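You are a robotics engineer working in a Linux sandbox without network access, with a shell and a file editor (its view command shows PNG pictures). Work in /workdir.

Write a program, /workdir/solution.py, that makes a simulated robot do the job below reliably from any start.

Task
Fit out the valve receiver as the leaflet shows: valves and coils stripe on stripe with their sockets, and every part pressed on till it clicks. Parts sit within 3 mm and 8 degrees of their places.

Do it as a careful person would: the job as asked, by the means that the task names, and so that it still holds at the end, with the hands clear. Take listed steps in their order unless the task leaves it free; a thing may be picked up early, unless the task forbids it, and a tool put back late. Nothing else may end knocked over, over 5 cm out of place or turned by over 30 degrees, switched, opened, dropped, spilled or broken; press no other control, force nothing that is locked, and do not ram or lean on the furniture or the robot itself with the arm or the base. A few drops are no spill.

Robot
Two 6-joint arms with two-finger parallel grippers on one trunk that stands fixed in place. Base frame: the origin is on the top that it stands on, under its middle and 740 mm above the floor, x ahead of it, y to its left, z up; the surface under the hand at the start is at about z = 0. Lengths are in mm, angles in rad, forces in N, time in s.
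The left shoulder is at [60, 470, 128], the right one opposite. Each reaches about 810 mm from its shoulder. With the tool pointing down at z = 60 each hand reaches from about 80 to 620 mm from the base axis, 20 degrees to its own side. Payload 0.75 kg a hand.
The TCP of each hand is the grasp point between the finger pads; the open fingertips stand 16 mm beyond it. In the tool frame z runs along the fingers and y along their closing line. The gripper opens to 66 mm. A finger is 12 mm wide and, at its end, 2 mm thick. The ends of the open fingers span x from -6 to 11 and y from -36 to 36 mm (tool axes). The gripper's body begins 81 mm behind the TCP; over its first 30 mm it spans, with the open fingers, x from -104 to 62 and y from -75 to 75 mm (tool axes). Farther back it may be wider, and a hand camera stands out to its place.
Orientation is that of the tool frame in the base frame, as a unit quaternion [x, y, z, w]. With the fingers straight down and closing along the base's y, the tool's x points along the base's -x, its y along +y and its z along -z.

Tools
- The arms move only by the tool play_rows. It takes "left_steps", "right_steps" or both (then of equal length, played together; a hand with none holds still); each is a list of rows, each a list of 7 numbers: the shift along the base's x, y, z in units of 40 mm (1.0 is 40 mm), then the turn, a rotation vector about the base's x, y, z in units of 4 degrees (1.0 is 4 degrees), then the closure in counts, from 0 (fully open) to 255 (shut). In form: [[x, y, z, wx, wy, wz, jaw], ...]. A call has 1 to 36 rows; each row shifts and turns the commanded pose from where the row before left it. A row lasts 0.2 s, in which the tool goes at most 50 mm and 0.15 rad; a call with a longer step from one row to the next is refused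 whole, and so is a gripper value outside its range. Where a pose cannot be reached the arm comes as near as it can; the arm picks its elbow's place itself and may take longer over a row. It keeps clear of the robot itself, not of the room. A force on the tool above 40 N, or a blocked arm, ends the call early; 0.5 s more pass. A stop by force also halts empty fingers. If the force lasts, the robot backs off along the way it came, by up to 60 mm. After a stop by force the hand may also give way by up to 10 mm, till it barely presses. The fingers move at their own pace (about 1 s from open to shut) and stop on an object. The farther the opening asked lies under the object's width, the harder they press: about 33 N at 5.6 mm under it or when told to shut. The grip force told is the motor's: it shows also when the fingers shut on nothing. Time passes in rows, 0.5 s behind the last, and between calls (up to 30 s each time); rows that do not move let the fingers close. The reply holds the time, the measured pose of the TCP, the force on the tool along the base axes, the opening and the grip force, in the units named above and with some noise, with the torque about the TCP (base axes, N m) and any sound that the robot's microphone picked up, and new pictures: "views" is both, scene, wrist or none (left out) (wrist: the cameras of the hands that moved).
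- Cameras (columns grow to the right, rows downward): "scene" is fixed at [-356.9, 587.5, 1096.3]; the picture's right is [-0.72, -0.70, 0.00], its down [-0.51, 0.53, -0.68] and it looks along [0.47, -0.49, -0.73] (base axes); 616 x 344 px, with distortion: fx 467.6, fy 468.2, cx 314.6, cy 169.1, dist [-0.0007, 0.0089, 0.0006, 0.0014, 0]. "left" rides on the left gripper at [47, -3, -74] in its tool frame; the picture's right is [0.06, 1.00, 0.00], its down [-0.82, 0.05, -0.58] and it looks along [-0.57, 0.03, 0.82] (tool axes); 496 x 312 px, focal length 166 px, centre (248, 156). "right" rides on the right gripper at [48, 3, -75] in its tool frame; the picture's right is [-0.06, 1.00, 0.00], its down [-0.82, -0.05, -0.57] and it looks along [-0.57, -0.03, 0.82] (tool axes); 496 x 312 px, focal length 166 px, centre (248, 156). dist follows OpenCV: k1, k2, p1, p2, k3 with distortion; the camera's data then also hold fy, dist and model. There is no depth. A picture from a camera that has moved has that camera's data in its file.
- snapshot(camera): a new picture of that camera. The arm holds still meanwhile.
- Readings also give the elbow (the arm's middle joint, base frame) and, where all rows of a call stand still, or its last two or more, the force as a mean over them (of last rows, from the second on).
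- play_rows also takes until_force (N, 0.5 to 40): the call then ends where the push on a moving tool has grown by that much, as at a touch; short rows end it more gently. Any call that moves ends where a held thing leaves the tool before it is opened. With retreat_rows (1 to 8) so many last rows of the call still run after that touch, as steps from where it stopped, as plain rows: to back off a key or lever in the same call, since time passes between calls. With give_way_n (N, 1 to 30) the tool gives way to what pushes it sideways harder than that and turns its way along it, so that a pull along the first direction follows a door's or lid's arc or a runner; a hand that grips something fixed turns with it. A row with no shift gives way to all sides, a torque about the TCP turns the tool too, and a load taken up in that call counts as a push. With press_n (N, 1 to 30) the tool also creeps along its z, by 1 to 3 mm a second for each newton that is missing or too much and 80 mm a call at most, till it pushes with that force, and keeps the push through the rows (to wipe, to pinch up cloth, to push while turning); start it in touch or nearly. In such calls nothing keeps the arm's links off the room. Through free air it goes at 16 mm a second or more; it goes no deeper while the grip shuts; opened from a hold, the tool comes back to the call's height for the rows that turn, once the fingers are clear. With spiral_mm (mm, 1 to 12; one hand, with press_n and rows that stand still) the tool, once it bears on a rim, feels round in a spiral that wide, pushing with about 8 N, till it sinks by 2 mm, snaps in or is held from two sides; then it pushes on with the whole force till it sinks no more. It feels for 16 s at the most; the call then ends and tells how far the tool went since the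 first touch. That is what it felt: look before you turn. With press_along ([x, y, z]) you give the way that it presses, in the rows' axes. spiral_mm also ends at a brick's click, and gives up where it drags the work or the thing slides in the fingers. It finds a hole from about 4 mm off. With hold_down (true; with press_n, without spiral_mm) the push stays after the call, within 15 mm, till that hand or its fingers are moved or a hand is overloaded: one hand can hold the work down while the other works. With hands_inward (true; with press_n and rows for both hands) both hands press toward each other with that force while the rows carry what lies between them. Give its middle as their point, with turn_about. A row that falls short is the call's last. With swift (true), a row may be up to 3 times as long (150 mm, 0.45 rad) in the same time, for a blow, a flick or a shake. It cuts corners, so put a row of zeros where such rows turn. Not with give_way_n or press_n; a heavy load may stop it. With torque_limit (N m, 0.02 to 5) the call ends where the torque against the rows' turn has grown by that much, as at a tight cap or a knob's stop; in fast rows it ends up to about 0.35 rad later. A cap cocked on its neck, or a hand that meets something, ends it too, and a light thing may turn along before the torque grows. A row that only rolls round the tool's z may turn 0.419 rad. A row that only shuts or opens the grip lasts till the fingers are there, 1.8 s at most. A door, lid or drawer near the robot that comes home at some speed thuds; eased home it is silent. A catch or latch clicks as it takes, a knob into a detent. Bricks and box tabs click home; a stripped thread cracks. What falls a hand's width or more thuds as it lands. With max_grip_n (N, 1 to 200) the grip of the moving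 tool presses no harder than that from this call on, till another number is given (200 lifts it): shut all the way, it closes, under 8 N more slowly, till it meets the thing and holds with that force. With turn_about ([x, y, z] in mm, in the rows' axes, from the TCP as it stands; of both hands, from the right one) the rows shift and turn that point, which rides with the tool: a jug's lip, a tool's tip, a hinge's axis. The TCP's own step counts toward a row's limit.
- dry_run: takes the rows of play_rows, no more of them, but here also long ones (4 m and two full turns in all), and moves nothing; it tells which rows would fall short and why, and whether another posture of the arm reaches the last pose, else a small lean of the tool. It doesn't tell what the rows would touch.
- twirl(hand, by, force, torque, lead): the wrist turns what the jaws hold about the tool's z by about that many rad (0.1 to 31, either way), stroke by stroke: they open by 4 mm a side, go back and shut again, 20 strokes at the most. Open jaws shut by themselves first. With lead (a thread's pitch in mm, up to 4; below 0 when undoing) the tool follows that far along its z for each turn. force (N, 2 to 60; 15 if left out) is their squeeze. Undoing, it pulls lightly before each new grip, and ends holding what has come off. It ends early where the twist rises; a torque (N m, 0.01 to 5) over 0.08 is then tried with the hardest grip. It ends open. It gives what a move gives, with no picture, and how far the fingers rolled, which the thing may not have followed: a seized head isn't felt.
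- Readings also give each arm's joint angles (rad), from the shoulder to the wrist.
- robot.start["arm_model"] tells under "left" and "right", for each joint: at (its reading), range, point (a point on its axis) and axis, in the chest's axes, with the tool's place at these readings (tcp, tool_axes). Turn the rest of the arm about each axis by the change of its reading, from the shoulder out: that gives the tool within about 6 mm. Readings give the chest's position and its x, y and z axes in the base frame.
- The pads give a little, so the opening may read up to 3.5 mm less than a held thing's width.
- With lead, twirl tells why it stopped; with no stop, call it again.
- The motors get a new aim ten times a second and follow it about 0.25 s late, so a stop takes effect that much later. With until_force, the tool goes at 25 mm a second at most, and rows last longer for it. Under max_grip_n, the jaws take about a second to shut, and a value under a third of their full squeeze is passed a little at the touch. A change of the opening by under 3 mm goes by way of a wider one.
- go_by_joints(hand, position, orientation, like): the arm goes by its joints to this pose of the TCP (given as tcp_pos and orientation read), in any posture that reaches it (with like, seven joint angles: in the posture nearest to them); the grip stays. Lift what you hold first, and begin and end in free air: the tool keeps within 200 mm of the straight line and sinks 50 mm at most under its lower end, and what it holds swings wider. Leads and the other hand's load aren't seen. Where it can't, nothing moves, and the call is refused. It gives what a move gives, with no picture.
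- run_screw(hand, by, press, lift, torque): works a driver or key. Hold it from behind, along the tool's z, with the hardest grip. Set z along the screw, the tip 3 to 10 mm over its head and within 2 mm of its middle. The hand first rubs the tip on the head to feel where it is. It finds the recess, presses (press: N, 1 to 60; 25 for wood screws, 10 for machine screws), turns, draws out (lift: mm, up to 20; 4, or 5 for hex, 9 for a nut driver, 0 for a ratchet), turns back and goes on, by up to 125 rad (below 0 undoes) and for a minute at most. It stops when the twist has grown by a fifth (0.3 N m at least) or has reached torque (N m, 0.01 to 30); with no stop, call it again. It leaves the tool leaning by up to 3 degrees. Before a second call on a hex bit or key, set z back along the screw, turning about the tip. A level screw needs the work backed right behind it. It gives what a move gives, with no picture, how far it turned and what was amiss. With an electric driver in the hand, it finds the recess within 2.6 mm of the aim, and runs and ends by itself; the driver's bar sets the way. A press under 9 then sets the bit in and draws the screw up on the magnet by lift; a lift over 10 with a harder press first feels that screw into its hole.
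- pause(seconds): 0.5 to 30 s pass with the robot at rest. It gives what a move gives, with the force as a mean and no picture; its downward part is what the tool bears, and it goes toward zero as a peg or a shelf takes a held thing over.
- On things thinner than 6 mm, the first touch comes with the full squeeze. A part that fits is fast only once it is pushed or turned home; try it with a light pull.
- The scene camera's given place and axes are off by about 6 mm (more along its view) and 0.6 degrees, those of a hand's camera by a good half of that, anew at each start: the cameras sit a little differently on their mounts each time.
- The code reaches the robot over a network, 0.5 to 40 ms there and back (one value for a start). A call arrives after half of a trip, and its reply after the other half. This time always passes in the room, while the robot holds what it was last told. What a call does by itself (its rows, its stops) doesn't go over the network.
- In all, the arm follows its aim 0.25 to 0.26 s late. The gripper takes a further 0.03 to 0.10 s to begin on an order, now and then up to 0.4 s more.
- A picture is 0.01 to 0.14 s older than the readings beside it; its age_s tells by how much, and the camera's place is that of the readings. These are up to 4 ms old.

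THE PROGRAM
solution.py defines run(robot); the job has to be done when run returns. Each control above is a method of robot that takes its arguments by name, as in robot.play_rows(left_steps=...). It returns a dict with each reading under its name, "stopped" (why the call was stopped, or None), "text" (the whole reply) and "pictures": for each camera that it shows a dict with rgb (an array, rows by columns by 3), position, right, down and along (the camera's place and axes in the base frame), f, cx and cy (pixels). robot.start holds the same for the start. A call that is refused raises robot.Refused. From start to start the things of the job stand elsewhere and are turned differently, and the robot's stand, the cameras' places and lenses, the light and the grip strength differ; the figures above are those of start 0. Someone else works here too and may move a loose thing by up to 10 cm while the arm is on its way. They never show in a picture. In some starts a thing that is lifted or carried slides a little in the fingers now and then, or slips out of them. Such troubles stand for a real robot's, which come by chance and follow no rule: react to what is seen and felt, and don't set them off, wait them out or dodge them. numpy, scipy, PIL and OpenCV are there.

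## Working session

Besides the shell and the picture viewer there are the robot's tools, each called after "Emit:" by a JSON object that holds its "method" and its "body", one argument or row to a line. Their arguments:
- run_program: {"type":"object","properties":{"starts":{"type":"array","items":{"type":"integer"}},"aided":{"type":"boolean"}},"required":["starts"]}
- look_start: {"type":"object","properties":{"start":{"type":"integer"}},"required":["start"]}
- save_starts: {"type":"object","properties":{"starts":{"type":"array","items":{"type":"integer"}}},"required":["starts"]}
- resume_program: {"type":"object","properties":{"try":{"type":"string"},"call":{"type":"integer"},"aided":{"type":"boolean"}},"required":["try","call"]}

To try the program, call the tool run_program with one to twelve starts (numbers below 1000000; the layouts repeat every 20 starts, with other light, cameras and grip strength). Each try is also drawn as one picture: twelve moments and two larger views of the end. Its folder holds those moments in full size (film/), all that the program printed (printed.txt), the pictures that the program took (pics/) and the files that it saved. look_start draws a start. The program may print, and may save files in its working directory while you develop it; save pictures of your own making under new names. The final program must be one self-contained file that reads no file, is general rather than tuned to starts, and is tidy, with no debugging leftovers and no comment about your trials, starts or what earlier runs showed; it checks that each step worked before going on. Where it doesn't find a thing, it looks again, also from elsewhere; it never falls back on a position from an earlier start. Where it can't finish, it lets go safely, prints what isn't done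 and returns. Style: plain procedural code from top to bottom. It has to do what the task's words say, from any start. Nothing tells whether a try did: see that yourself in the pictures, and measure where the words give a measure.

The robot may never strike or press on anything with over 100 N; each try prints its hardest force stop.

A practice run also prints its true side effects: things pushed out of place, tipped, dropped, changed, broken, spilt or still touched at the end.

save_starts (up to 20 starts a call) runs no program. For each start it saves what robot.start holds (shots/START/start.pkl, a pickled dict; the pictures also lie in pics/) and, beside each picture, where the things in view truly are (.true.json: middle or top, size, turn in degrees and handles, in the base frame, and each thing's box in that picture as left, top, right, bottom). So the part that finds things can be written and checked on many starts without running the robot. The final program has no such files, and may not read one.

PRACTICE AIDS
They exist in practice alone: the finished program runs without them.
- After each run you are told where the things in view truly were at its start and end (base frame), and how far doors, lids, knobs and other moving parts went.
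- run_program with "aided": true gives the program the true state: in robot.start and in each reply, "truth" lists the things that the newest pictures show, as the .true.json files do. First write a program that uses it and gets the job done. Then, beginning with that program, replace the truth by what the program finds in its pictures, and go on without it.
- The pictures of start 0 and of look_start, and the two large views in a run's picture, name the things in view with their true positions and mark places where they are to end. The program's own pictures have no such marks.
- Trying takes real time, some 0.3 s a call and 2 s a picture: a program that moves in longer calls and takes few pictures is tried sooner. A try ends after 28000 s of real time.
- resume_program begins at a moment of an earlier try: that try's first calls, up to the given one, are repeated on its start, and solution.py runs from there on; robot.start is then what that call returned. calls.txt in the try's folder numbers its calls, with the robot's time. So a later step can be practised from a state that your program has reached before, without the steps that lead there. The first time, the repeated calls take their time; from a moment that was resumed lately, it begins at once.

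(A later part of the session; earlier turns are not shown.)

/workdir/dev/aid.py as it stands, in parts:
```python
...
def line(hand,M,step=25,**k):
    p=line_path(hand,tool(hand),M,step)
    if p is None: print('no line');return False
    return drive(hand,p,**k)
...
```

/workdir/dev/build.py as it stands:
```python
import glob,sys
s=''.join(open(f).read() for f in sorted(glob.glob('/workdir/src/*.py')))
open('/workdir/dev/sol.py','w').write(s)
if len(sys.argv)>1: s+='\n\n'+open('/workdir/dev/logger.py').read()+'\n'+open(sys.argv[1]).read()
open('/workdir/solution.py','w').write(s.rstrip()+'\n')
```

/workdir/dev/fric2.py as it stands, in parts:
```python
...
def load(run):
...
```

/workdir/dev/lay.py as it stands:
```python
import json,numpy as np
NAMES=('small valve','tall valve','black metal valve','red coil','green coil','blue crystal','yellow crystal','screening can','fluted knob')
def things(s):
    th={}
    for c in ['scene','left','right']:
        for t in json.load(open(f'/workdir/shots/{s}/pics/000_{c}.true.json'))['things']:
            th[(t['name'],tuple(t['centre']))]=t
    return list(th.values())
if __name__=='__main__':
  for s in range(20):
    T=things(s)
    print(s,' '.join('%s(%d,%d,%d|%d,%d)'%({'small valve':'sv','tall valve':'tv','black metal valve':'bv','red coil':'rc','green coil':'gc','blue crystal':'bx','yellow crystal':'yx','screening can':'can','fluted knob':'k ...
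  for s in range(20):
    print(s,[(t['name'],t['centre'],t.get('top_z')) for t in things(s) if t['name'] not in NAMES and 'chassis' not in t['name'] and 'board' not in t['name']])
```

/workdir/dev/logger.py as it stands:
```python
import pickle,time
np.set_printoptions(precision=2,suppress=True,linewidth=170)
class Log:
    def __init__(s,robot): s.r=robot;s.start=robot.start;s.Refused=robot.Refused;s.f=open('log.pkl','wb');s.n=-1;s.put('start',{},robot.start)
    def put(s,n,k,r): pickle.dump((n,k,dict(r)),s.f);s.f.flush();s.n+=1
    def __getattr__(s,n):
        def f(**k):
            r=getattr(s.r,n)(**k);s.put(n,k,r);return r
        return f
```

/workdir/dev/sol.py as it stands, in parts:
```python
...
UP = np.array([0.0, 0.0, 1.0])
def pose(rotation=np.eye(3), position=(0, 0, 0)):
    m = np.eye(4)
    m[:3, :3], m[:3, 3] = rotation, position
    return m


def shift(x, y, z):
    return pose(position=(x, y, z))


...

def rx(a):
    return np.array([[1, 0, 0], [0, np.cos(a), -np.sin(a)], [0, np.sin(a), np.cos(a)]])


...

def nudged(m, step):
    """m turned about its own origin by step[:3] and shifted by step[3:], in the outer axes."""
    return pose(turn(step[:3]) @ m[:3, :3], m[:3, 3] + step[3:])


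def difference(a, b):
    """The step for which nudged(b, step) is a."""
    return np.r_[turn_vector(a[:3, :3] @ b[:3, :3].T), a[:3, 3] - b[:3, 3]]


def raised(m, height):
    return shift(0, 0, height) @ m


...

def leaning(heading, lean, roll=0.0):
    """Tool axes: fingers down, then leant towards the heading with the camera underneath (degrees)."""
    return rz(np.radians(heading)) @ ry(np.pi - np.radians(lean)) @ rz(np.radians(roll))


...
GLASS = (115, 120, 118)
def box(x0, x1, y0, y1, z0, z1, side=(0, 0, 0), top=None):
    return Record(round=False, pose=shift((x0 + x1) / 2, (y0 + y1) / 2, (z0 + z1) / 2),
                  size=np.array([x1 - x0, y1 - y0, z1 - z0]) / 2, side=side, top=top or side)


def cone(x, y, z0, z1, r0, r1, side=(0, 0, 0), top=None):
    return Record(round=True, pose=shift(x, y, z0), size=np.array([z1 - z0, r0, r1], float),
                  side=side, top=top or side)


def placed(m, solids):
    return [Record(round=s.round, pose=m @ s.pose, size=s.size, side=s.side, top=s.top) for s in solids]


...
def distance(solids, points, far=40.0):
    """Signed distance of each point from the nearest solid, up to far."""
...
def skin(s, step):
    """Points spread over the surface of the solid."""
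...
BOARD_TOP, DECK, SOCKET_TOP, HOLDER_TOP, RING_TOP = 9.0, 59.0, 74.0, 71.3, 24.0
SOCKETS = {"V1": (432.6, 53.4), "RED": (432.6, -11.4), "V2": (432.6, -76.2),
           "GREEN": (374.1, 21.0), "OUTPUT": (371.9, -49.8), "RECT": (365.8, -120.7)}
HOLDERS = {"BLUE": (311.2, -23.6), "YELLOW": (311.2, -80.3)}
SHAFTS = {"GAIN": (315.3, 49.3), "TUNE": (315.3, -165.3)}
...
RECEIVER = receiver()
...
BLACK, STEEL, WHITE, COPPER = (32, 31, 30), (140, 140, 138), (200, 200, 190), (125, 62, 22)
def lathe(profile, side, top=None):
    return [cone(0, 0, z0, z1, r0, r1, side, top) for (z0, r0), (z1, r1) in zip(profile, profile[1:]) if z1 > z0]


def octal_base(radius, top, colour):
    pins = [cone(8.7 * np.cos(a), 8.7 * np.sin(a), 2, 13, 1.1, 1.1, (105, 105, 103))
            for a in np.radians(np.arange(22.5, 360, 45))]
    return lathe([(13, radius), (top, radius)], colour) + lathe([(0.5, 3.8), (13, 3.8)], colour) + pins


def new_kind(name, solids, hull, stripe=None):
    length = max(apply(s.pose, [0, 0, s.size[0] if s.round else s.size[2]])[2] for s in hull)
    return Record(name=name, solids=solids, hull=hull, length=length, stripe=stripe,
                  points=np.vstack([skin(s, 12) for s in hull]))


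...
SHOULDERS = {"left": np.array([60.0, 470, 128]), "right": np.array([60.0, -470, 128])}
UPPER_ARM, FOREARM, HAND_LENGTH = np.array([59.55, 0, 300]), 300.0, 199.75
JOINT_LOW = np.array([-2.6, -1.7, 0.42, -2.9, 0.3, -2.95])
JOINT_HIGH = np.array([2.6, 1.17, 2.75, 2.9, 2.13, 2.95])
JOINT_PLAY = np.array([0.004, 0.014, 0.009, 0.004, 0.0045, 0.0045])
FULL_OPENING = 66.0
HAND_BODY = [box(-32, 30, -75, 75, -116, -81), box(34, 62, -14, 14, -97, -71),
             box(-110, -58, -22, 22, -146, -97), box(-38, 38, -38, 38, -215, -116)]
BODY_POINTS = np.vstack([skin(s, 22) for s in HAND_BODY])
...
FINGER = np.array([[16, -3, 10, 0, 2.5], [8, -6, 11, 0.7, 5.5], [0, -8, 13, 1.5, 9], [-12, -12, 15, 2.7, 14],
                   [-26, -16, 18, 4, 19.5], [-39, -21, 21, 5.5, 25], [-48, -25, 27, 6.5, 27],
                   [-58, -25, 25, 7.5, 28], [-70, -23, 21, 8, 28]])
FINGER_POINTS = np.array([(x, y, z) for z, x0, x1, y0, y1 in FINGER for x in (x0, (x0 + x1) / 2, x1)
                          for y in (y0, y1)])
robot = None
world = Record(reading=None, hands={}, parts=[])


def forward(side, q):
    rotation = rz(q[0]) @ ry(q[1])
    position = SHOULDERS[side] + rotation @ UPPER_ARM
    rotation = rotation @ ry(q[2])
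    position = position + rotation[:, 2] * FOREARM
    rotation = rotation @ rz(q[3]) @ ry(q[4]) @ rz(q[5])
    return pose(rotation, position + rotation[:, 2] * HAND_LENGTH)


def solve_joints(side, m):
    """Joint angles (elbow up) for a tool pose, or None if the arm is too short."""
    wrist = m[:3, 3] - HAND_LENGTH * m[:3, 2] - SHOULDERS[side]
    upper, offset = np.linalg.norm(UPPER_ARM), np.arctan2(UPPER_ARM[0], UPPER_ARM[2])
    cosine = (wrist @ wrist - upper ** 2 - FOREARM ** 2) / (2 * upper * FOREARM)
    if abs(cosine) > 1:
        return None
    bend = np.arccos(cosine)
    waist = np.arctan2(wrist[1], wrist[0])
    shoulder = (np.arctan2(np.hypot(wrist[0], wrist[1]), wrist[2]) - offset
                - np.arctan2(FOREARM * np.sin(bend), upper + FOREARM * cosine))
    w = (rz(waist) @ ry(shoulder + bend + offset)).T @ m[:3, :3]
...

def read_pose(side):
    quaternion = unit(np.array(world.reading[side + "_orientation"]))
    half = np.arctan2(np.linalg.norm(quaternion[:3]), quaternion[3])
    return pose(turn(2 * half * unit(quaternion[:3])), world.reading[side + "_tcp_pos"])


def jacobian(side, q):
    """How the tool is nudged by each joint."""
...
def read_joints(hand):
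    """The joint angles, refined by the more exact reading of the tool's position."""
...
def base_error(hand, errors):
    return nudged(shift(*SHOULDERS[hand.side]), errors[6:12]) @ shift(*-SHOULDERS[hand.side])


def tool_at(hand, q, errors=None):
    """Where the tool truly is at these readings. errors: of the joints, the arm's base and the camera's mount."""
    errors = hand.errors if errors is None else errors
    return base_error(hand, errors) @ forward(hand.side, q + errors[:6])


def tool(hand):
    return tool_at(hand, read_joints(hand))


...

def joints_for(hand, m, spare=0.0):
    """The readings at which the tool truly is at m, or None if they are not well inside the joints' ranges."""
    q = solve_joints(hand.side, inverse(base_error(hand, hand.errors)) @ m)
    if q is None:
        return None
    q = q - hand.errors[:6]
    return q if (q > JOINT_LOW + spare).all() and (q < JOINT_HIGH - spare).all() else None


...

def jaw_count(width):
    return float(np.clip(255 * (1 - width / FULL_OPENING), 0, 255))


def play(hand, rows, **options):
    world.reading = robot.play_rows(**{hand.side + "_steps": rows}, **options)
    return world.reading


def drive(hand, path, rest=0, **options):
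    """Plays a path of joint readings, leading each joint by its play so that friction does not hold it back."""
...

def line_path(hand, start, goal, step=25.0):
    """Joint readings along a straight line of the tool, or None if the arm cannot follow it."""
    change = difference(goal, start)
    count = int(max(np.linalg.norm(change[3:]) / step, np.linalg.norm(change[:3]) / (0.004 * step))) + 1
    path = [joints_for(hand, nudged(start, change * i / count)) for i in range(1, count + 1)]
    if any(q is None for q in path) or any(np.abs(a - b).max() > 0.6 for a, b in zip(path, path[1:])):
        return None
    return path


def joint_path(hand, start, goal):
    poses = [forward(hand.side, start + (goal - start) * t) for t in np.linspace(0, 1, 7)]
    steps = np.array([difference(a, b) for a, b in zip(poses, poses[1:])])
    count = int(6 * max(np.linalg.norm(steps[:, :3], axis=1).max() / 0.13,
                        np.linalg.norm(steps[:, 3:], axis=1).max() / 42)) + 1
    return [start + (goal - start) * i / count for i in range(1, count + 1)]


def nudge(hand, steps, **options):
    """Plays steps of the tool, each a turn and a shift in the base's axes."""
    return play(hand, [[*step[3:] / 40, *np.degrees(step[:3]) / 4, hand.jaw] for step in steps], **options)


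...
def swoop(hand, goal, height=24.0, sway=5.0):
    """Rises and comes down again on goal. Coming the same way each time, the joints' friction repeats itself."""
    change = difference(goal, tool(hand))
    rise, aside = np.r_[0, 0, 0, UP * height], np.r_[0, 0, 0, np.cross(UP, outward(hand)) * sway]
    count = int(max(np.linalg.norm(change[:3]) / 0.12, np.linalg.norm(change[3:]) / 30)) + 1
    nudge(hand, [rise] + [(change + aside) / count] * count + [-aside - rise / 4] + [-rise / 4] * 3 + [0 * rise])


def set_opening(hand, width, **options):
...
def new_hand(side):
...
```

View /workdir/v/a.png

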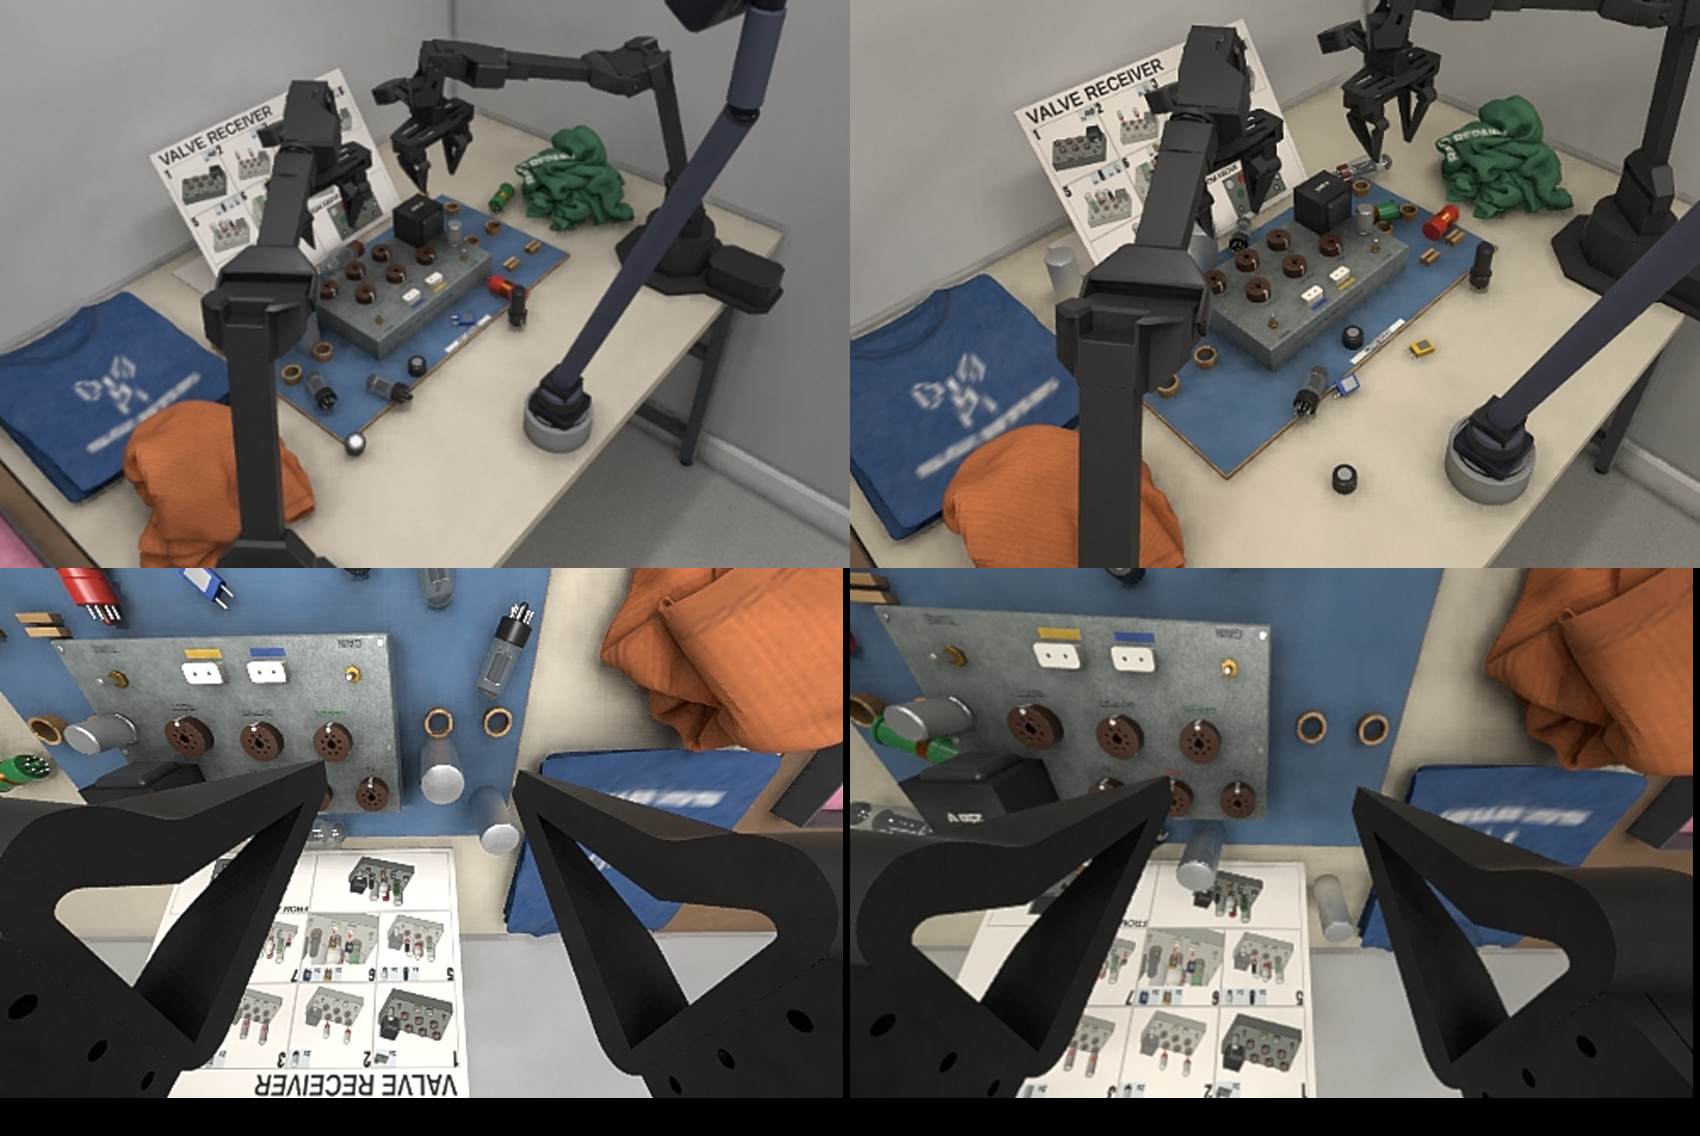

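```bash
cd /workdir
python3 - <<'E'
import re
p='/workdir/src/10_geometry.py';s=open(p).read()
s=s.replace('''    m = np.eye(4)
    m[:3, :3], m[:3, 3] = rotation, position
    return m
''','''    m = np.zeros(np.broadcast_shapes(rotation.shape[:-2], np.shape(position)[:-1]) + (4, 4))
    m[..., :3, :3], m[..., :3, 3], m[..., 3, 3] = rotation, position, 1
    return m
''')
a=s.index('def rx(a)');b=s.index('def nudged')
s=s[:a]+'''def plane_turn(a, i, j):
    m = np.zeros(np.shape(a) + (3, 3)) + np.eye(3)
    m[..., i, i], m[..., i, j], m[..., j, i], m[..., j, j] = np.cos(a), -np.sin(a), np.sin(a), np.cos(a)
    return m


def rx(a):
    return plane_turn(a, 1, 2)


def ry(a):
    return plane_turn(a, 2, 0)


def rz(a):
    return plane_turn(a, 0, 1)


def inverse(m):
    back = np.swapaxes(m[..., :3, :3], -1, -2)
    return pose(back, -(back @ m[..., :3, 3:])[..., 0])


def apply(m, points):
    origin = m[..., :3, 3] if np.ndim(points) == 1 else m[..., None, :3, 3]
    return np.asarray(points) @ np.swapaxes(m[..., :3, :3], -1, -2) + origin


'''+s[b:]
s=s.replace('''def leaning(heading, lean, roll=0.0):''','''def leaning(heading, lean):''').replace(''' @ rz(np.radians(roll))''','')
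open(p,'w').write(s)

p='/workdir/src/30_arms.py';s=open(p).read()
a=s.index('def forward(');b=s.index('def read_pose')
s=s[:a]+'''def forward(side, q):
    upper = rz(q[..., 0]) @ ry(q[..., 1])
    fore = upper @ ry(q[..., 2])
    rotation = fore @ rz(q[..., 3]) @ ry(q[..., 4]) @ rz(q[..., 5])
    return pose(rotation, SHOULDERS[side] + upper @ UPPER_ARM + fore[..., 2] * FOREARM + rotation[..., 2] * HAND_LENGTH)


def backward(side, m):
    """Joint angles (elbow up) for tool poses; the elbow is straight where the arm is too short."""
    x, y, z = np.moveaxis(m[..., :3, 3] - HAND_LENGTH * m[..., :3, 2] - SHOULDERS[side], -1, 0)
    upper, offset = np.linalg.norm(UPPER_ARM), np.arctan2(UPPER_ARM[0], UPPER_ARM[2])
    cosine = np.clip((x * x + y * y + z * z - upper ** 2 - FOREARM ** 2) / (2 * upper * FOREARM), -1, 1)
    waist, bend = np.arctan2(y, x), np.arccos(cosine)
    shoulder = np.arctan2(np.hypot(x, y), z) - offset - np.arctan2(FOREARM * np.sin(bend), upper + FOREARM * cosine)
    w = ry(-shoulder - bend - offset) @ rz(-waist) @ m[..., :3, :3]
    return np.stack([waist, shoulder, bend + offset, np.arctan2(w[..., 1, 2], w[..., 0, 2]),
                     np.arccos(np.clip(w[..., 2, 2], -1, 1)), np.arctan2(w[..., 2, 1], -w[..., 2, 0])], -1)


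'''+s[b:]
a=s.index('def joints_for');b=s.index('def jaw_count')
s=s[:a]+'''def joints_for(hand, m):
    """The readings at which the tool truly is at m."""
    return backward(hand.side, inverse(base_error(hand, hand.errors)) @ m) - hand.errors[:6]


def leeway(q):
    """How far the joints are from the nearest end of their ranges."""
    return np.minimum(q - JOINT_LOW, JOINT_HIGH - q).min(-1)


def finger_points(width):
    one = FINGER_POINTS + [0, width / 2, 0]
    return np.vstack([one, one * [1, -1, 1]])


'''+s[b:]
a=s.index('def line_path');b=s.index('def nudge(')
s=s[:a]+'''def line_path(hand, start, goal, step=25.0):
    """Joint readings along a straight line of the tool, or None if the arm cannot follow it."""
    change = difference(goal, start)
    count = int(max(np.linalg.norm(change[3:]) / step, np.linalg.norm(change[:3]) / (0.004 * step))) + 1
    path = joints_for(hand, np.array([nudged(start, change * i / count) for i in range(count + 1)]))
    return list(path[1:]) if leeway(path[1:]).min() > 0 and np.abs(np.diff(path, axis=0)).max() < 0.6 else None


def joint_path(hand, start, goal):
    poses = forward(hand.side, np.linspace(start, goal, 7))
    steps = np.array([difference(a, b) for a, b in zip(poses, poses[1:])])
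    count = int(6 * max(np.linalg.norm(steps[:, :3], axis=1).max() / 0.13,
                        np.linalg.norm(steps[:, 3:], axis=1).max() / 42)) + 1
    return list(np.linspace(start, goal, count + 1)[1:])


'''+s[b:]
s=s.replace('''def play(hand, rows, **options):
    world.reading = robot.play_rows(**{hand.side + "_steps": rows}, **options)
    return world.reading
''','''def take_reply(reply):
    world.reading = {**world.reading, "stopped": None, **reply}
    world.sounds += str(reply.get("heard") or "").split(",")
    return world.reading


def play(hand, rows, **options):
    return take_reply(robot.play_rows(**{hand.side + "_steps": rows}, **options))
''')
s=s.replace("world = Record(reading=None, hands={}, parts=[])","world = Record(reading={}, sounds=[], hands={}, parts=[], heights=None)")
s=s.replace('''+ [-rise / 4] * 3 + [0 * rise])
''','''+ [-rise / 4] * 3 + [0 * rise])
    hand.slack = JOINT_PLAY * np.clip(np.linalg.solve(jacobian(hand.side, read_joints(hand)), -rise) / JOINT_PLAY, -1, 1)
''')
open(p,'w').write(s)
E
cat > src/50_travel.py <<'E'
# ---------------------------------------------------------------- moving clear of things

CELL, MAP_CORNER, MAP_SIZE = 2.0, np.array([-160.0, -720.0]), (480, 720)
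MARGINS = (3, 6, 10, 16, 24, 34)
TIP_NEED = np.where(finger_points(0)[:, 2] > 4, 0.8, 3.0)


def cells_of(points):
    return np.clip(((points[..., :2] - MAP_CORNER) / CELL + 0.5).astype(np.int32), 0, np.array(MAP_SIZE) - 1)


def with_solids(heights, solids):
    """The height map with these solids on it; all that lies under a solid counts as taken."""
    heights = heights.copy()
    for s in solids:
        points, patch = skin(s, 1000), np.zeros(MAP_SIZE, np.uint8)
        cv2.fillConvexPoly(patch, cv2.convexHull(np.ascontiguousarray(cells_of(points)[:, ::-1])), 1)
        np.maximum(heights, points[:, 2].max(), out=heights, where=patch > 0)
    return heights


def terrain(without=()):
    """The height map with the parts on it, as it is and widened by each of the margins."""
    solids = [s for part in world.parts if not part.hand and not any(part is other for other in without)
              for s in placed(part.pose, part.kind.hull)]
    layers = [with_solids(world.heights, solids)]
    for growth in np.diff(np.round(np.r_[0, MARGINS] / CELL - 0.1)).astype(int):
        layers.append(cv2.dilate(layers[-1], cv2.getStructuringElement(cv2.MORPH_ELLIPSE, (2 * growth + 1,) * 2)))
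    return np.dstack(layers)


def height_at(ground, points):
    cells = cells_of(points)
    return ground[cells[..., 0], cells[..., 1]]


def margins_kept(ground, points, need):
    """How many of the margins each set of points keeps, with need (mm) to spare above the ground."""
    return ((points[..., 2] - need)[..., None] >= height_at(ground, points)[..., 1:]).all(-2).sum(-1)


def forearm_points(hand, q):
    along = (rz(q[..., 0]) @ ry(q[..., 1] + q[..., 2]))[..., None, :, 2]
    return apply(tool_at(hand, q), [[0, 0, -HAND_LENGTH]]) - np.linspace(0, FOREARM, 7)[:, None] * along


def hand_room(ground, poses, width):
    """0 where the hand does not fit, up to 4 where it has plenty of room."""
    return np.clip(np.minimum(margins_kept(ground, apply(poses, finger_points(width)), TIP_NEED),
                              margins_kept(ground, apply(poses, BODY_POINTS), 7) - 2), 0, 4)


def other_hand(hand):
    return world.hands["left" if hand.side == "right" else "right"]


def free_to_travel(hand, ground, q):
    """Whether hand, forearm and load are well clear of the ground and of the other arm at each of these readings."""
    points = [BODY_POINTS, finger_points(FULL_OPENING)]
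    points += [apply(hand.grip, hand.held.kind.points)] if hand.held else []
    points, forearm = apply(tool_at(hand, q), np.vstack(points)), forearm_points(hand, q)
    free = (margins_kept(ground, points, 22) >= 5) & (margins_kept(ground, forearm, 50) == 6)
    other = other_hand(hand)
    joints = read_joints(other)
    balls = np.vstack([forearm_points(other, joints), apply(tool_at(other, joints), [[0, 0, -40], [-30, 0, -115]])])
    own = np.concatenate([points[..., ::4, :], forearm], -2)
    return free & (np.linalg.norm(own[..., None, :] - balls, axis=-1).min((-1, -2)) > 115)


def ladder(hand, q):
    """Readings that lead up from q: straight up as far as the arm reaches, and then by its shoulder."""
    rungs = [q]
    for _ in range(12):
        above = joints_for(hand, raised(tool_at(hand, rungs[-1]), 22))
        straight = leeway(above) > 0 and np.abs(above - rungs[-1]).max() < 0.3
        rungs.append(above if straight else rungs[-1] - [0, 0.05, 0, 0, 0, 0])
    return np.array(rungs)


def route(hand, ground, goal):
    """A path of joint readings to goal that goes up, across and down, no higher than needed; or None."""
    up, down = ladder(hand, read_joints(hand)), ladder(hand, goal)
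    starts, ends = (np.nonzero(free_to_travel(hand, ground, rungs))[0] for rungs in (up, down))
    pairs = [(i, j) for i in starts[::2] for j in ends[::2]]
    for i, j in sorted(pairs, key=lambda pair: (sum(pair), max(pair))):
        across = joint_path(hand, up[i], down[j])
        if free_to_travel(hand, ground, np.linspace(up[i], down[j], 2 * len(across) + 1)).all():
            return list(up[1:i + 1]) + across + list(down[:j][::-1])
    return None


def travel(hand, ground, m):
    """Takes the tool to m. Tells whether it got there."""
    goal = joints_for(hand, m)
    path = route(hand, ground, goal) if leeway(goal) > 0 else None
    return path is not None and drive(hand, path)


def slide(hand, m, step=25.0):
    """Takes the tool to m along a straight line. Tells whether it got there."""
    path = line_path(hand, tool(hand), m, step)
    return path is not None and drive(hand, path)


def park(hand, ground):
    side = np.sign(SHOULDERS[hand.side][1])
    rest = pose(leaning(-10 * side, 0), SHOULDERS[hand.side] + [230, -40 * side, 130])
    return np.linalg.norm(tool(hand)[:3, 3] - rest[:3, 3]) < 40 or travel(hand, ground, rest)


E
cat > src/60_planning.py <<'E'
# ---------------------------------------------------------------- planning grasps and regrasps

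HEADINGS = np.arange(0, 360, 15)
SPINS = pose(rz(np.radians(HEADINGS)))
SLANTS = (-52, -38, -22, 0, 12, 22, 32, 42, 52, 62, 75, 90, 108, 128)
NEVER = 1000.0
ROOM_COST = np.array([NEVER, 7, 3, 1, 0])
PAD = np.array([4.0, 0, 16])


def grasp_set(kind):
    """The tool's poses in the part's frame, by heading and by slant and height, and what each of the latter costs."""
    poses, choices = [], []
    skin_points = np.vstack([skin(s, 3) for s in kind.hull])
    for height, width in kind.holds:
        for slant in SLANTS:
            sine, cosine = np.abs([np.sin(np.radians(slant)), np.cos(np.radians(slant))])
            beyond = np.clip((kind.bite - 5 * cosine) / max(sine, 0.01), 0, 3 + 6 * sine ** 2) if sine > 0.3 else 3
            m = pose(leaning(90, slant), UP * height) @ shift(*UP * beyond - PAD)
            x, y, z = apply(inverse(m), skin_points).T
            low, high, gap = (np.interp(-z, -FINGER[:, 0], FINGER[:, i]) for i in (1, 2, 3))
            pinched = (z < 16) & (x > low) & (x < high) & (np.abs(y) > width / 2 + gap + 1.1)
            if not pinched.any() and distance(HAND_BODY, np.c_[x, y, z]).min() > 9:
                poses.append(pose(rz(-np.pi / 2)) @ m)
                choices.append((slant, height, width))
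    slant, height, width = np.array(choices).T
    cost = 2.5 * (slant < 0) + 3.0 * (slant > 95) + np.zeros((len(HEADINGS), 1))
    cost[HEADINGS % kind.turn_step != 0] = NEVER
    return Record(poses=SPINS[:, None] @ np.array(poses), slant=slant, height=height, width=width, cost=cost)


def access_cost(hands, ground, poses, width, lift):
    """What it costs each of the hands to come down on these tool poses from lift above them."""
    costs = np.full((len(hands),) + poses.shape[:-2], NEVER)
    level = (np.abs(poses[..., 2, 1]) < 0.3) & (poses[..., 2, 2] < -0.15)
    some = poses[level]
    found = np.zeros((len(hands), len(some)))
    for cost, hand in zip(found, hands):
        q, above = joints_for(hand, some), joints_for(hand, raised(some, lift))
        spare = np.minimum(leeway(q), leeway(above))
        smooth = np.abs(above - q).max(-1) < 0.3 + lift / 150
        clear = margins_kept(ground, forearm_points(hand, q), 50) == len(MARGINS)
        cost += np.where((spare > 0.03) & smooth & clear, 14 * np.maximum(0.25 - spare, 0), NEVER)
        cost += 0.6 * np.abs(q[:, 3]) + 0.2 * np.abs(q[:, 5]) + 1.5 * np.maximum(1.2 - q[:, 2], 0)
    usable = (found < NEVER).any(0)
    found[:, usable] += ROOM_COST[hand_room(ground, some[usable], width)]
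    costs[:, level] = np.minimum(found, NEVER)
    return costs


def seat_poses(part, seat):
    """The poses of the part's frame in which it sits rightly in this seat."""
    return seat @ pose(rz(-part.stripe)) @ SPINS[::part.kind.symmetry // 15]


def fitting_cost(hands, ground, kind, poses, seat):
    """What it costs to fit a part that is held with the tool at these poses: low, slanted, in sight of the stripe."""
    slant = np.degrees(np.arctan2(-poses[..., 2, 0], -poses[..., 2, 2]))
    height = apply(poses, PAD)[..., 2] - seat[2, 3]
    cost = 0.08 * np.abs(slant - kind.best_slant) + 0.12 * np.abs(height - kind.best_height) + NEVER * (slant < -8)
    if kind.stripe:
        aside = np.degrees(np.arccos(np.clip(poses[..., :3, 1] @ seat[:3, 0], -1, 1)))
        cost = cost + (aside / 32) ** 2 + NEVER * (aside > 56)
    return np.minimum(cost + access_cost(hands, ground, poses, kind.widest + 8, kind.entry + 32), NEVER)


def free_spots(ground, radius, count):
    """Flat places of this radius beside the chassis, well spread and as roomy as can be."""
    heights = np.ascontiguousarray(ground[..., 0])
    disc = cv2.getStructuringElement(cv2.MORPH_ELLIPSE, (2 * int(radius / CELL) + 1,) * 2)
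    flat = (cv2.dilate(heights, disc) - cv2.erode(heights, disc) < 1) & (heights < BOARD_TOP + 1)
    room = cv2.distanceTransform(np.uint8(heights < BOARD_TOP + 4), cv2.DIST_L2, 3) * CELL
    places = np.stack(np.meshgrid(np.arange(130, 520, 10.0), np.arange(-380, 260, 10.0)), -1).reshape(-1, 2)
    merit = np.where(height_at(flat, places), np.minimum(height_at(room, places), 75), 0) - 0.05 * abs(places[:, 0] - 260)
    spots = []
    while len(spots) < count and merit.max() > radius:
        best = places[merit.argmax()]
        spots.append(np.r_[best, height_at(heights, best)])
        merit[np.linalg.norm(places - best, axis=1) < 75] = 0
    return spots


def resting_poses(ground, kind):
    """Poses in which a part of this kind can be put down, and for each a cost by its spin about its own axis."""
    poses, costs = [], []
    if kind.stands:
        poses += [shift(*spot) for spot in free_spots(ground, 24, 12)]
        costs += [np.full(len(HEADINGS), 9.0)] * len(poses)
    for spot in free_spots(ground, kind.length / 2 + 14, 4) if kind.length > kind.widest else ():
        for heading in np.radians(HEADINGS[::3]):
            poses.append(pose(rz(heading) @ rx(np.pi / 2), spot + UP * kind.lying) @ shift(0, 0, -kind.length / 2))
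            costs.append(np.where(HEADINGS % (180 if kind.turn_step == 90 else 15), NEVER, 12.0))
    return np.array(poses).reshape(-1, 4, 4), np.array(costs).reshape(-1, len(HEADINGS))


def make_plan(part, seat):
    """What it costs to get the part into the seat from each grasp and from each resting pose."""
    kind, hands, ground = part.kind, list(world.hands.values()), terrain([part])
    grasps, spins = grasp_set(kind), np.arange(len(HEADINGS))
    fitting = np.min([fitting_cost(hands, ground, kind, m @ grasps.poses, seat) for m in seat_poses(part, seat)[:1]], 0)
    fitting = np.min([np.roll(fitting, -k, 1) for k in spins[::kind.symmetry // 15]], 0)
    rests, rest_costs = resting_poses(ground, kind)
    access = np.array([access_cost(hands, ground, m @ grasps.poses, kind.widest + 18, 40) for m in rests], np.float32)
    access = access.reshape((-1,) + fitting.shape)[:, :, (spins[:, None] + spins) % len(spins)]
    held = fitting
    for _ in range(3):
        resting = np.minimum((access + np.float32(held + grasps.cost)[:, None]).min((1, 3, 4)), 60)
        resting = 0.5 * resting + 0.25 * (np.roll(resting, 1, 1) + np.roll(resting, -1, 1)) if kind.stripe else resting
        resting = resting + rest_costs
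        held = np.minimum(fitting, (access + np.float32(resting)[:, None, :, None, None]).min((0, 2), initial=NEVER))
    return Record(ground=ground, grasps=grasps, held=held, rests=rests, resting=resting, seat=seat)


def choose_grasp(part, plan):
    """The cost of the best way to begin, its hand, its grasp in the part's frame, and the part's width there."""
    hands, grasps = list(world.hands.values()), plan.grasps
    costs = access_cost(hands, plan.ground, part.pose @ grasps.poses, part.kind.widest + 18, 40)
    costs = costs + grasps.cost + plan.held
    for side, grasp in part.failures:
        costs[list(world.hands).index(side)] += 4 * np.exp(-np.abs(grasps.poses - grasp)[..., :3, :3].sum((-1, -2)))
    hand, heading, choice = np.unravel_index(costs.argmin(), costs.shape)
    return costs.min(), hands[hand], grasps.poses[heading, choice], grasps.width[choice]


def choose_target(hand, plan, may_fit):
    """The cost of the best way on with the part in the hand, the pose to bring it to, and whether that is its seat."""
    part, grasp = hand.held, inverse(hand.grip)
    seats, rests = seat_poses(part, plan.seat), (plan.rests[:, None] @ SPINS).reshape(-1, 4, 4)
    fitting = fitting_cost([hand], plan.ground, part.kind, seats @ grasp, plan.seat)[0] + NEVER * (not may_fit)
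    resting = access_cost([hand], plan.ground, rests @ grasp, part.kind.widest + 18, 40)[0] + plan.resting.ravel()
    targets = np.concatenate([seats, rests])
    costs = np.r_[fitting, resting] + np.linalg.norm(targets[:, :3, 3] - tool(hand)[:3, 3], axis=1) / 400
    return costs.min(), targets[costs.argmin()], costs.argmin() < len(seats)


E
python3 - <<'E'
p='/workdir/src/20_things.py';s=open(p).read()
a=s.index('def new_kind');
s=s[:a]+'''def new_kind(name, solids, hull, holds, **traits):
    """holds: heights and widths at which to grip. entry: the way from the first touch to the seat. stripe: its radius.
    symmetry: the turn after which it fits again. bite: how far the fingertips may pass its axis when it lies."""
    points = np.vstack([skin(s, 12) for s in hull])
    usual = dict(stripe=None, symmetry=360, turn_step=15, stands=True, entry=13, bite=12, best_slant=24, best_height=21,
                 length=points[:, 2].max(), widest=2 * points[:, 0].max(), lying=points[:, 1].max())
    return Record(name=name, solids=solids, hull=hull, points=points, holds=holds, **{**usual, **traits})


def small_valve():
    bulb = [(30, 14), (70, 14), (74, 12.8)]
    solids = (octal_base(15, 30, BLACK) + lathe(bulb, GLASS) + lathe([(40, 6), (66, 6)], (45, 45, 47))
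              + lathe([(74, 12.8), (79, 9), (82, 3.5)], (75, 77, 78)))
    hull = lathe([(0, 10), (13, 10), (13, 15), (30, 15), (30, 14), (72, 14), (82, 7)], BLACK)
    return new_kind("small valve", solids, hull, [(23, 30), (42, 28), (58, 28)], stripe=15)


def tall_valve():
    bulb = [(31, 15.5), (66, 22.5), (78, 20), (90, 15), (102, 14.5)]
    solids = (octal_base(16.5, 31, (95, 48, 36)) + lathe(bulb, GLASS) + lathe([(38, 6.5), (80, 6.5)], (45, 45, 47))
              + lathe([(102, 14.5), (109, 10.5), (112, 5)], (85, 87, 88)))
    hull = lathe([(0, 10), (13, 10), (13, 16.5), (33, 16.5)] + bulb[1:] + [(112, 8)], BLACK)
    return new_kind("tall valve", solids, hull, [(23, 33), (66, 45)], stripe=16.5)


def metal_valve():
    body = [(30, 16), (33.5, 16), (33.5, 13), (81, 13), (84, 11)]
    hull = lathe([(0, 10), (13, 10), (13, 15), (30, 15)] + body, BLACK)
    return new_kind("black metal valve", octal_base(15.15, 30, BLACK) + lathe(body, BLACK), hull,
                    [(23, 30.3), (50, 26), (64, 26)], stripe=15)


def coil(name, colour, winding):
    solids = (octal_base(15, 30, colour) + lathe([(30, 14.6), (77, 14.6), (77, 16.5), (80, 16.5)], colour)
              + lathe([(z, 15) for z in winding], COPPER))
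    hull = lathe([(0, 10), (13, 10), (13, 15), (77, 15), (77, 16.5), (80, 16.5)], BLACK)
    return new_kind(name, solids, hull, [(23, 30), (38, 30), (52, 30)], stripe=15)


def crystal(name, colour):
    solids = [box(-10.5, 10.5, -5, 5, 9, 39, colour), box(-8, 8, -5.1, 5.1, 15.5, 35.5, (165, 165, 165))]
    solids += [cone(x, 0, 0, 9, 0.9, 0.9, (165, 165, 160)) for x in (-6.2, 6.2)]
    return new_kind(name, solids, [solids[0], box(-7, 7, -2, 2, 0, 9)], [(24, 21)], symmetry=180, turn_step=90,
                    stands=False, entry=9, bite=3.5, best_slant=45)


def can():
    solids = lathe([(0, 21), (91.5, 21), (93, 19.5)], (125, 125, 125))
    return new_kind("screening can", solids, solids, [(36, 42), (52, 42), (68, 42)], symmetry=15, entry=86,
                    best_slant=32, best_height=50)


def knob():
    body = lathe([(0, 15), (17, 14.7), (21, 12.3)], BLACK)
    return new_kind("fluted knob", body + lathe([(21, 8.5), (21.2, 8.5)], STEEL), body, [(10, 30)], symmetry=15,
                    entry=16, best_slant=20, best_height=7)


KINDS = {kind.name: kind for kind in (
    small_valve(), can(), coil("green coil", (30, 95, 48), (36, 46)), coil("red coil", (160, 42, 38), (38, 56)),
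    metal_valve(), tall_valve(), crystal("yellow crystal", (165, 128, 35)), crystal("blue crystal", (35, 52, 120)),
    knob())}

# the leaflet's steps: which kind goes where, and how high its foot then is
STEPS = [("small valve", SOCKETS["V1"], 61), ("small valve", SOCKETS["V2"], 61),
         ("screening can", SOCKETS["V1"], 59), ("screening can", SOCKETS["V2"], 59),
         ("red coil", SOCKETS["RED"], 61), ("green coil", SOCKETS["GREEN"], 61),
         ("tall valve", SOCKETS["OUTPUT"], 61), ("black metal valve", SOCKETS["RECT"], 61),
         ("yellow crystal", HOLDERS["YELLOW"], 62.3), ("blue crystal", HOLDERS["BLUE"], 62.3),
         ("fluted knob", SHAFTS["GAIN"], 64), ("fluted knob", SHAFTS["TUNE"], 64)]


def new_part(kind, m):
    return Record(kind=kind, pose=m, stripe=0.0, evidence=np.zeros(360), hand=None, seated=False, failures=[])


'''
open(p,'w').write(s)
E
cat > dev/t_plan.py <<'E'
import sys,pickle,time;sys.path.insert(0,'/workdir/dev')
import sol,numpy as np,cv2,vw,lay
from sol import *
np.set_printoptions(precision=1,suppress=True,linewidth=200)
ROOM=[box(187,375,300,490,0,60),box(205,355,325,490,0,105),box(180,440,-640,-405,0,40),box(230,400,-640,-440,0,100),cone(0,0,0,900,55,55),box(440,720,250,520,0,32),cone(60,470,0,130,100,100),cone(60,-470,0,130,100,100)]+[box(560+k*9,760,-274,146,0,25*(k+1)) for k in range(11)]
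def tpart(t):
    k=KINDS[t['name']];yaw=t['yaw']+(90 if t['name']=='tall valve' and t['tilt']>45 else 0)
    R=rz(np.radians(yaw))@rx(np.radians(t['tilt']));return new_part(k,pose(R,np.array(t['centre'])-R[:,2]*k.length/2))
def desc(M): 
    return '(%d,%d,%d h%d l%d)'%(*M[:3,3],np.degrees(np.arctan2(-M[0,1],M[1,1])),np.degrees(np.arctan2(-M[2,0],-M[2,2])))
if __name__=='__main__':
  for s in map(int,sys.argv[1:]):
    st=pickle.load(open(f'/workdir/shots/{s}/start.pkl','rb'));sol.robot=Record(start=st);world.reading=st
    world.hands={h:new_hand(h) for h in SHOULDERS};world.heights=with_solids(np.zeros(MAP_SIZE,np.float32),RECEIVER+ROOM)
    world.parts=[tpart(t) for t in lay.things(s) if t['name'] in KINDS];print('--',s);t0=time.time()
    for name,xy,z in STEPS:
        seat=pose(rz(-np.pi/2),(*xy,z));opts=[]
        for p in world.parts:
            if p.kind.name==name and not p.seated:
                plan=make_plan(p,seat);opts.append((choose_grasp(p,plan)[0],p,plan))
        if not opts: continue
        c,p,plan=min(opts,key=lambda o:o[0]);out='%-8s %.0f'%(name[:8],c)
        for k in range(4):
            c,hand,g,w=choose_grasp(p,plan)
            if c>100: out+=' STUCK %s'%p.pose[:3,3];break
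            hand.held=p;hand.grip=inverse(g);c,T,fit=choose_target(hand,plan,True);hand.held=None
            out+=' |%s h%d %s>%s%s'%(hand.side[0],apply(g,PAD)[2],desc(p.pose@g),desc(T@g),'' if fit else 'S' if T[2,2]>.9 else 'LIE');p.pose=T
            if fit: out+=' c%.0f'%c;break
        p.pose=seat;p.seated=True;print(out)
    print('time %.1f'%(time.time()-t0))
E
python3 dev/build.py; python3 dev/t_plan.py 0 2
```

```text
-- 0
small va 16 |l h53 (517,163,31 h-164 l-25)>(257,135,75 h59 l52)S |l h20 (262,143,45 h59 l0)>(428,53,97 h180 l0) c5
small va 21 |r h19 (238,-10,29 h-177 l-29)>(174,-160,30 h0 l62)S |r h20 (184,-160,36 h0 l0)>(428,-76,97 h180 l0) c4
screenin 2 |l h48 (294,201,73 h169 l32)>(431,55,122 h-60 l32) c2
screenin 6 |l h47 (176,136,24 h7 l-38)>(428,-73,119 h-30 l52) c6
red coil 79 |r h19 (424,-243,30 h-122 l-26)>(174,-160,30 h0 l62)S |r h20 (181,-156,36 h75 l0)>(323,-288,45 h30 l0)S |r h20 (323,-288,45 h30 l0)>(323,-288,45 h30 l0)S |r h20 (323,-288,45 h30 l0)>(323,-288,45 h30 l0)S
green co 1004 STUCK [ 480.5 -113.2   24.7]
tall val 21 |r h63 (426,-354,26 h67 l-27)>(511,-385,71 h104 l75)S |r h62 (509,-380,78 h59 l22)>(372,-50,139 h149 l22) c8
black me 6 |r h46 (175,-259,62 h-26 l22)>(366,-121,123 h135 l22) c6
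yellow c 5 |r h23 (555,-409,17 h-107 l-14)>(298,-80,93 h0 l75) c5
blue cry 1001 STUCK [ 264.5 -265.    14. ]
fluted k 1 |l h6 (234,78,32 h-44 l22)>(314,50,86 h-60 l22) c1
fluted k 1002 STUCK [504.   44.    9.5]
time 4.7
-- 2
small va 19 |l h19 (216,117,29 h14 l-30)>(124,188,30 h14 l62)S |l h20 (133,192,36 h29 l0)>(428,53,97 h180 l0) c5
small va 26 |l h58 (324,181,30 h-19 l0)>(255,145,31 h-135 l0)LIE |r h53 (250,140,27 h-135 l-47)>(181,-23,68 h120 l42)S |r h20 (178,-16,36 h120 l0)>(428,-76,97 h180 l0) c3
screenin 2 |l h48 (470,193,73 h-60 l32)>(431,55,122 h-60 l32) c2
screenin 5 |l h47 (408,130,71 h-129 l42)>(430,-72,121 h-60 l42) c5
red coil 73 |r h38 (233,-180,30 h-178 l0)>(150,-238,23 h90 l0)LIE |r h49 (150,-222,22 h90 l-14)>(123,-180,57 h0 l75)S |r h35 (131,-176,51 h75 l0)>(243,-188,60 h30 l0)S |r h49 (242,-186,74 h59 l0)>(242,-186,74 h59 l0)S
green co 1004 STUCK [ 409.6 -363.4   15.3]
tall val 1007 STUCK [ 518.8 -110.3   24.1]
black me 6 |r h46 (176,-136,62 h155 l22)>(366,-120,123 h180 l22) c6
blue cry 27 |r h24 (240,-85,26 h-136 l0)>(171,-160,17 h180 l0)LIE |r h23 (168,-160,17 h180 l-14)>(298,-23,93 h0 l75) c6
fluted k 0 |l h6 (197,217,26 h-77 l2)>(314,50,86 h-60 l22) c1
fluted k 2 |r h6 (229,53,32 h45 l22)>(314,-165,86 h14 l22) c2
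time 4.3
```

```bash
cd /workdir; sed -i 's/poses\[..., :3, 1\] @ seat\[:3, 0\]/poses[..., :3, 1] @ -seat[:3, 0]/' src/60_planning.py; python3 dev/build.py; python3 dev/t_plan.py 0 2; python3 - <<'E'
import sys;sys.path.insert(0,'/workdir/dev')
from sol import *
for k in KINDS.values():
    g=grasp_set(k);print(k.name,k.length,k.widest,k.lying,{h:[int(s) for s,hh in zip(g.slant,g.height) if hh==h] for h in set(map(int,g.height))})
E
```

```text
-- 0
small va 12 |l h53 (517,163,31 h-164 l-25)>(462,174,75 h-120 l52)S |l h19 (459,169,44 h59 l22)>(431,53,96 h0 l22) c1
small va 19 |r h19 (238,-10,29 h-177 l-29)>(174,-160,30 h0 l62)S |r h19 (180,-160,35 h180 l22)>(431,-76,96 h0 l22) c1
screenin 2 |l h48 (294,201,73 h169 l32)>(431,55,122 h-60 l32) c2
screenin 6 |l h47 (176,136,24 h7 l-38)>(428,-73,119 h-30 l52) c6
red coil 27 |r h19 (424,-243,30 h-122 l-26)>(174,-160,30 h0 l62)S |r h48 (182,-160,63 h180 l32)>(429,-11,124 h0 l32) c8
green co 1001 STUCK [ 480.5 -113.2   24.7]
tall val 17 |r h63 (426,-354,26 h67 l-27)>(511,-385,71 h104 l75)S |r h19 (508,-377,34 h-60 l32)>(369,-51,95 h29 l32) c3
black me 5 |r h46 (176,-259,62 h-161 l22)>(364,-120,123 h0 l22) c5
yellow c 5 |r h23 (555,-409,17 h-107 l-14)>(298,-80,93 h0 l75) c5
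blue cry 1001 STUCK [ 264.5 -265.    14. ]
fluted k 1 |l h6 (234,78,32 h-44 l22)>(314,50,86 h-60 l22) c1
fluted k 1002 STUCK [504.   44.    9.5]
time 4.5
-- 2
small va 15 |l h19 (216,117,29 h14 l-30)>(124,188,30 h14 l62)S |l h19 (130,190,35 h-150 l22)>(431,53,96 h0 l22) c1
small va 24 |l h58 (324,181,30 h-19 l0)>(255,145,31 h-135 l0)LIE |l h53 (250,140,27 h-135 l-47)>(181,133,68 h-105 l42)S |r h19 (179,129,35 h75 l22)>(431,-76,96 h0 l22) c1
screenin 2 |l h48 (470,193,73 h-60 l32)>(431,55,122 h-60 l32) c2
screenin 5 |l h47 (408,130,71 h-129 l42)>(430,-72,121 h-60 l42) c5
red coil 31 |r h38 (233,-180,30 h-178 l0)>(148,-240,23 h180 l0)LIE |r h47 (129,-240,21 h180 l-38)>(255,147,69 h29 l52)S |l h18 (264,152,40 h-150 l52)>(427,-11,92 h0 l52) c7
green co 1001 STUCK [ 409.6 -363.4   15.3]
tall val 1002 STUCK [ 518.8 -110.3   24.1]
black me 4 |r h19 (173,-136,34 h4 l32)>(363,-122,95 h29 l32) c4
blue cry 27 |r h24 (240,-85,26 h-136 l0)>(171,-160,17 h180 l0)LIE |r h23 (168,-160,17 h180 l-14)>(298,-23,93 h0 l75) c6
fluted k 0 |l h6 (197,217,26 h-77 l2)>(314,50,86 h-60 l22) c1
fluted k 2 |r h6 (229,53,32 h45 l22)>(314,-165,86 h14 l22) c2
time 4.2
small valve 82.0 30.0 15.0 {42: [-52, -38, -22, 0, 12, 22, 32, 42, 52, 62, 75, 90, 108, 128], 58: [-52, -38, -22, 0, 12, 22, 32, 42, 52, 62, 75, 90, 108, 128], 23: [-52, -38, -22, 0, 12, 22, 32, 42, 52, 62, 75, 90, 108, 128]}
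screening can 93.0 42.0 21.0 {36: [-52, -38, -22, 0, 12, 22, 32, 42, 52, 62, 75, 90, 108, 128], 52: [-52, -38, -22, 0, 12, 22, 32, 42, 52, 62, 75, 90, 108, 128], 68: [-52, -38, -22, 0, 12, 22, 32, 42, 52, 62, 75, 90, 108, 128]}
green coil 80.0 33.0 16.5 {52: [-52, -38, -22, 0, 12, 22, 32, 42, 52, 62, 75, 90, 108, 128], 38: [-52, -38, -22, 0, 12, 22, 32, 42, 52, 62, 75, 90, 108, 128], 23: [-52, -38, -22, 0, 12, 22, 32, 42, 52, 62, 75, 90, 108, 128]}
red coil 80.0 33.0 16.5 {52: [-52, -38, -22, 0, 12, 22, 32, 42, 52, 62, 75, 90, 108, 128], 38: [-52, -38, -22, 0, 12, 22, 32, 42, 52, 62, 75, 90, 108, 128], 23: [-52, -38, -22, 0, 12, 22, 32, 42, 52, 62, 75, 90, 108, 128]}
black metal valve 84.0 32.0 16.0 {64: [-52, -38, -22, 0, 12, 22, 32, 42, 52, 62, 75, 90, 108, 128], 50: [-52, -38, -22, 0, 12, 22, 32, 42, 52, 62, 75, 90, 108, 128], 23: [-52, -38, -22, 0, 12, 22, 32, 42, 52, 62, 75, 90, 108, 128]}
tall valve 112.0 45.0 22.5 {66: [-52, -38, -22, 0, 12, 22, 32, 42, 52, 62, 75, 90, 108, 128], 23: [-52, 32, 42, 52, 62, 75, 90, 108, 128]}
yellow crystal 39.0 21.0 5.0 {24: [-52, -38, -22, 0, 12, 22, 32, 42, 52, 62, 75, 90, 108, 128]}
blue crystal 39.0 21.0 5.0 {24: [-52, -38, -22, 0, 12, 22, 32, 42, 52, 62, 75, 90, 108, 128]}
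fluted knob 21.0 30.0 15.0 {10: [-52, -38, -22, 0, 12, 22, 32, 42, 52, 62, 75, 90, 108, 128]}
```

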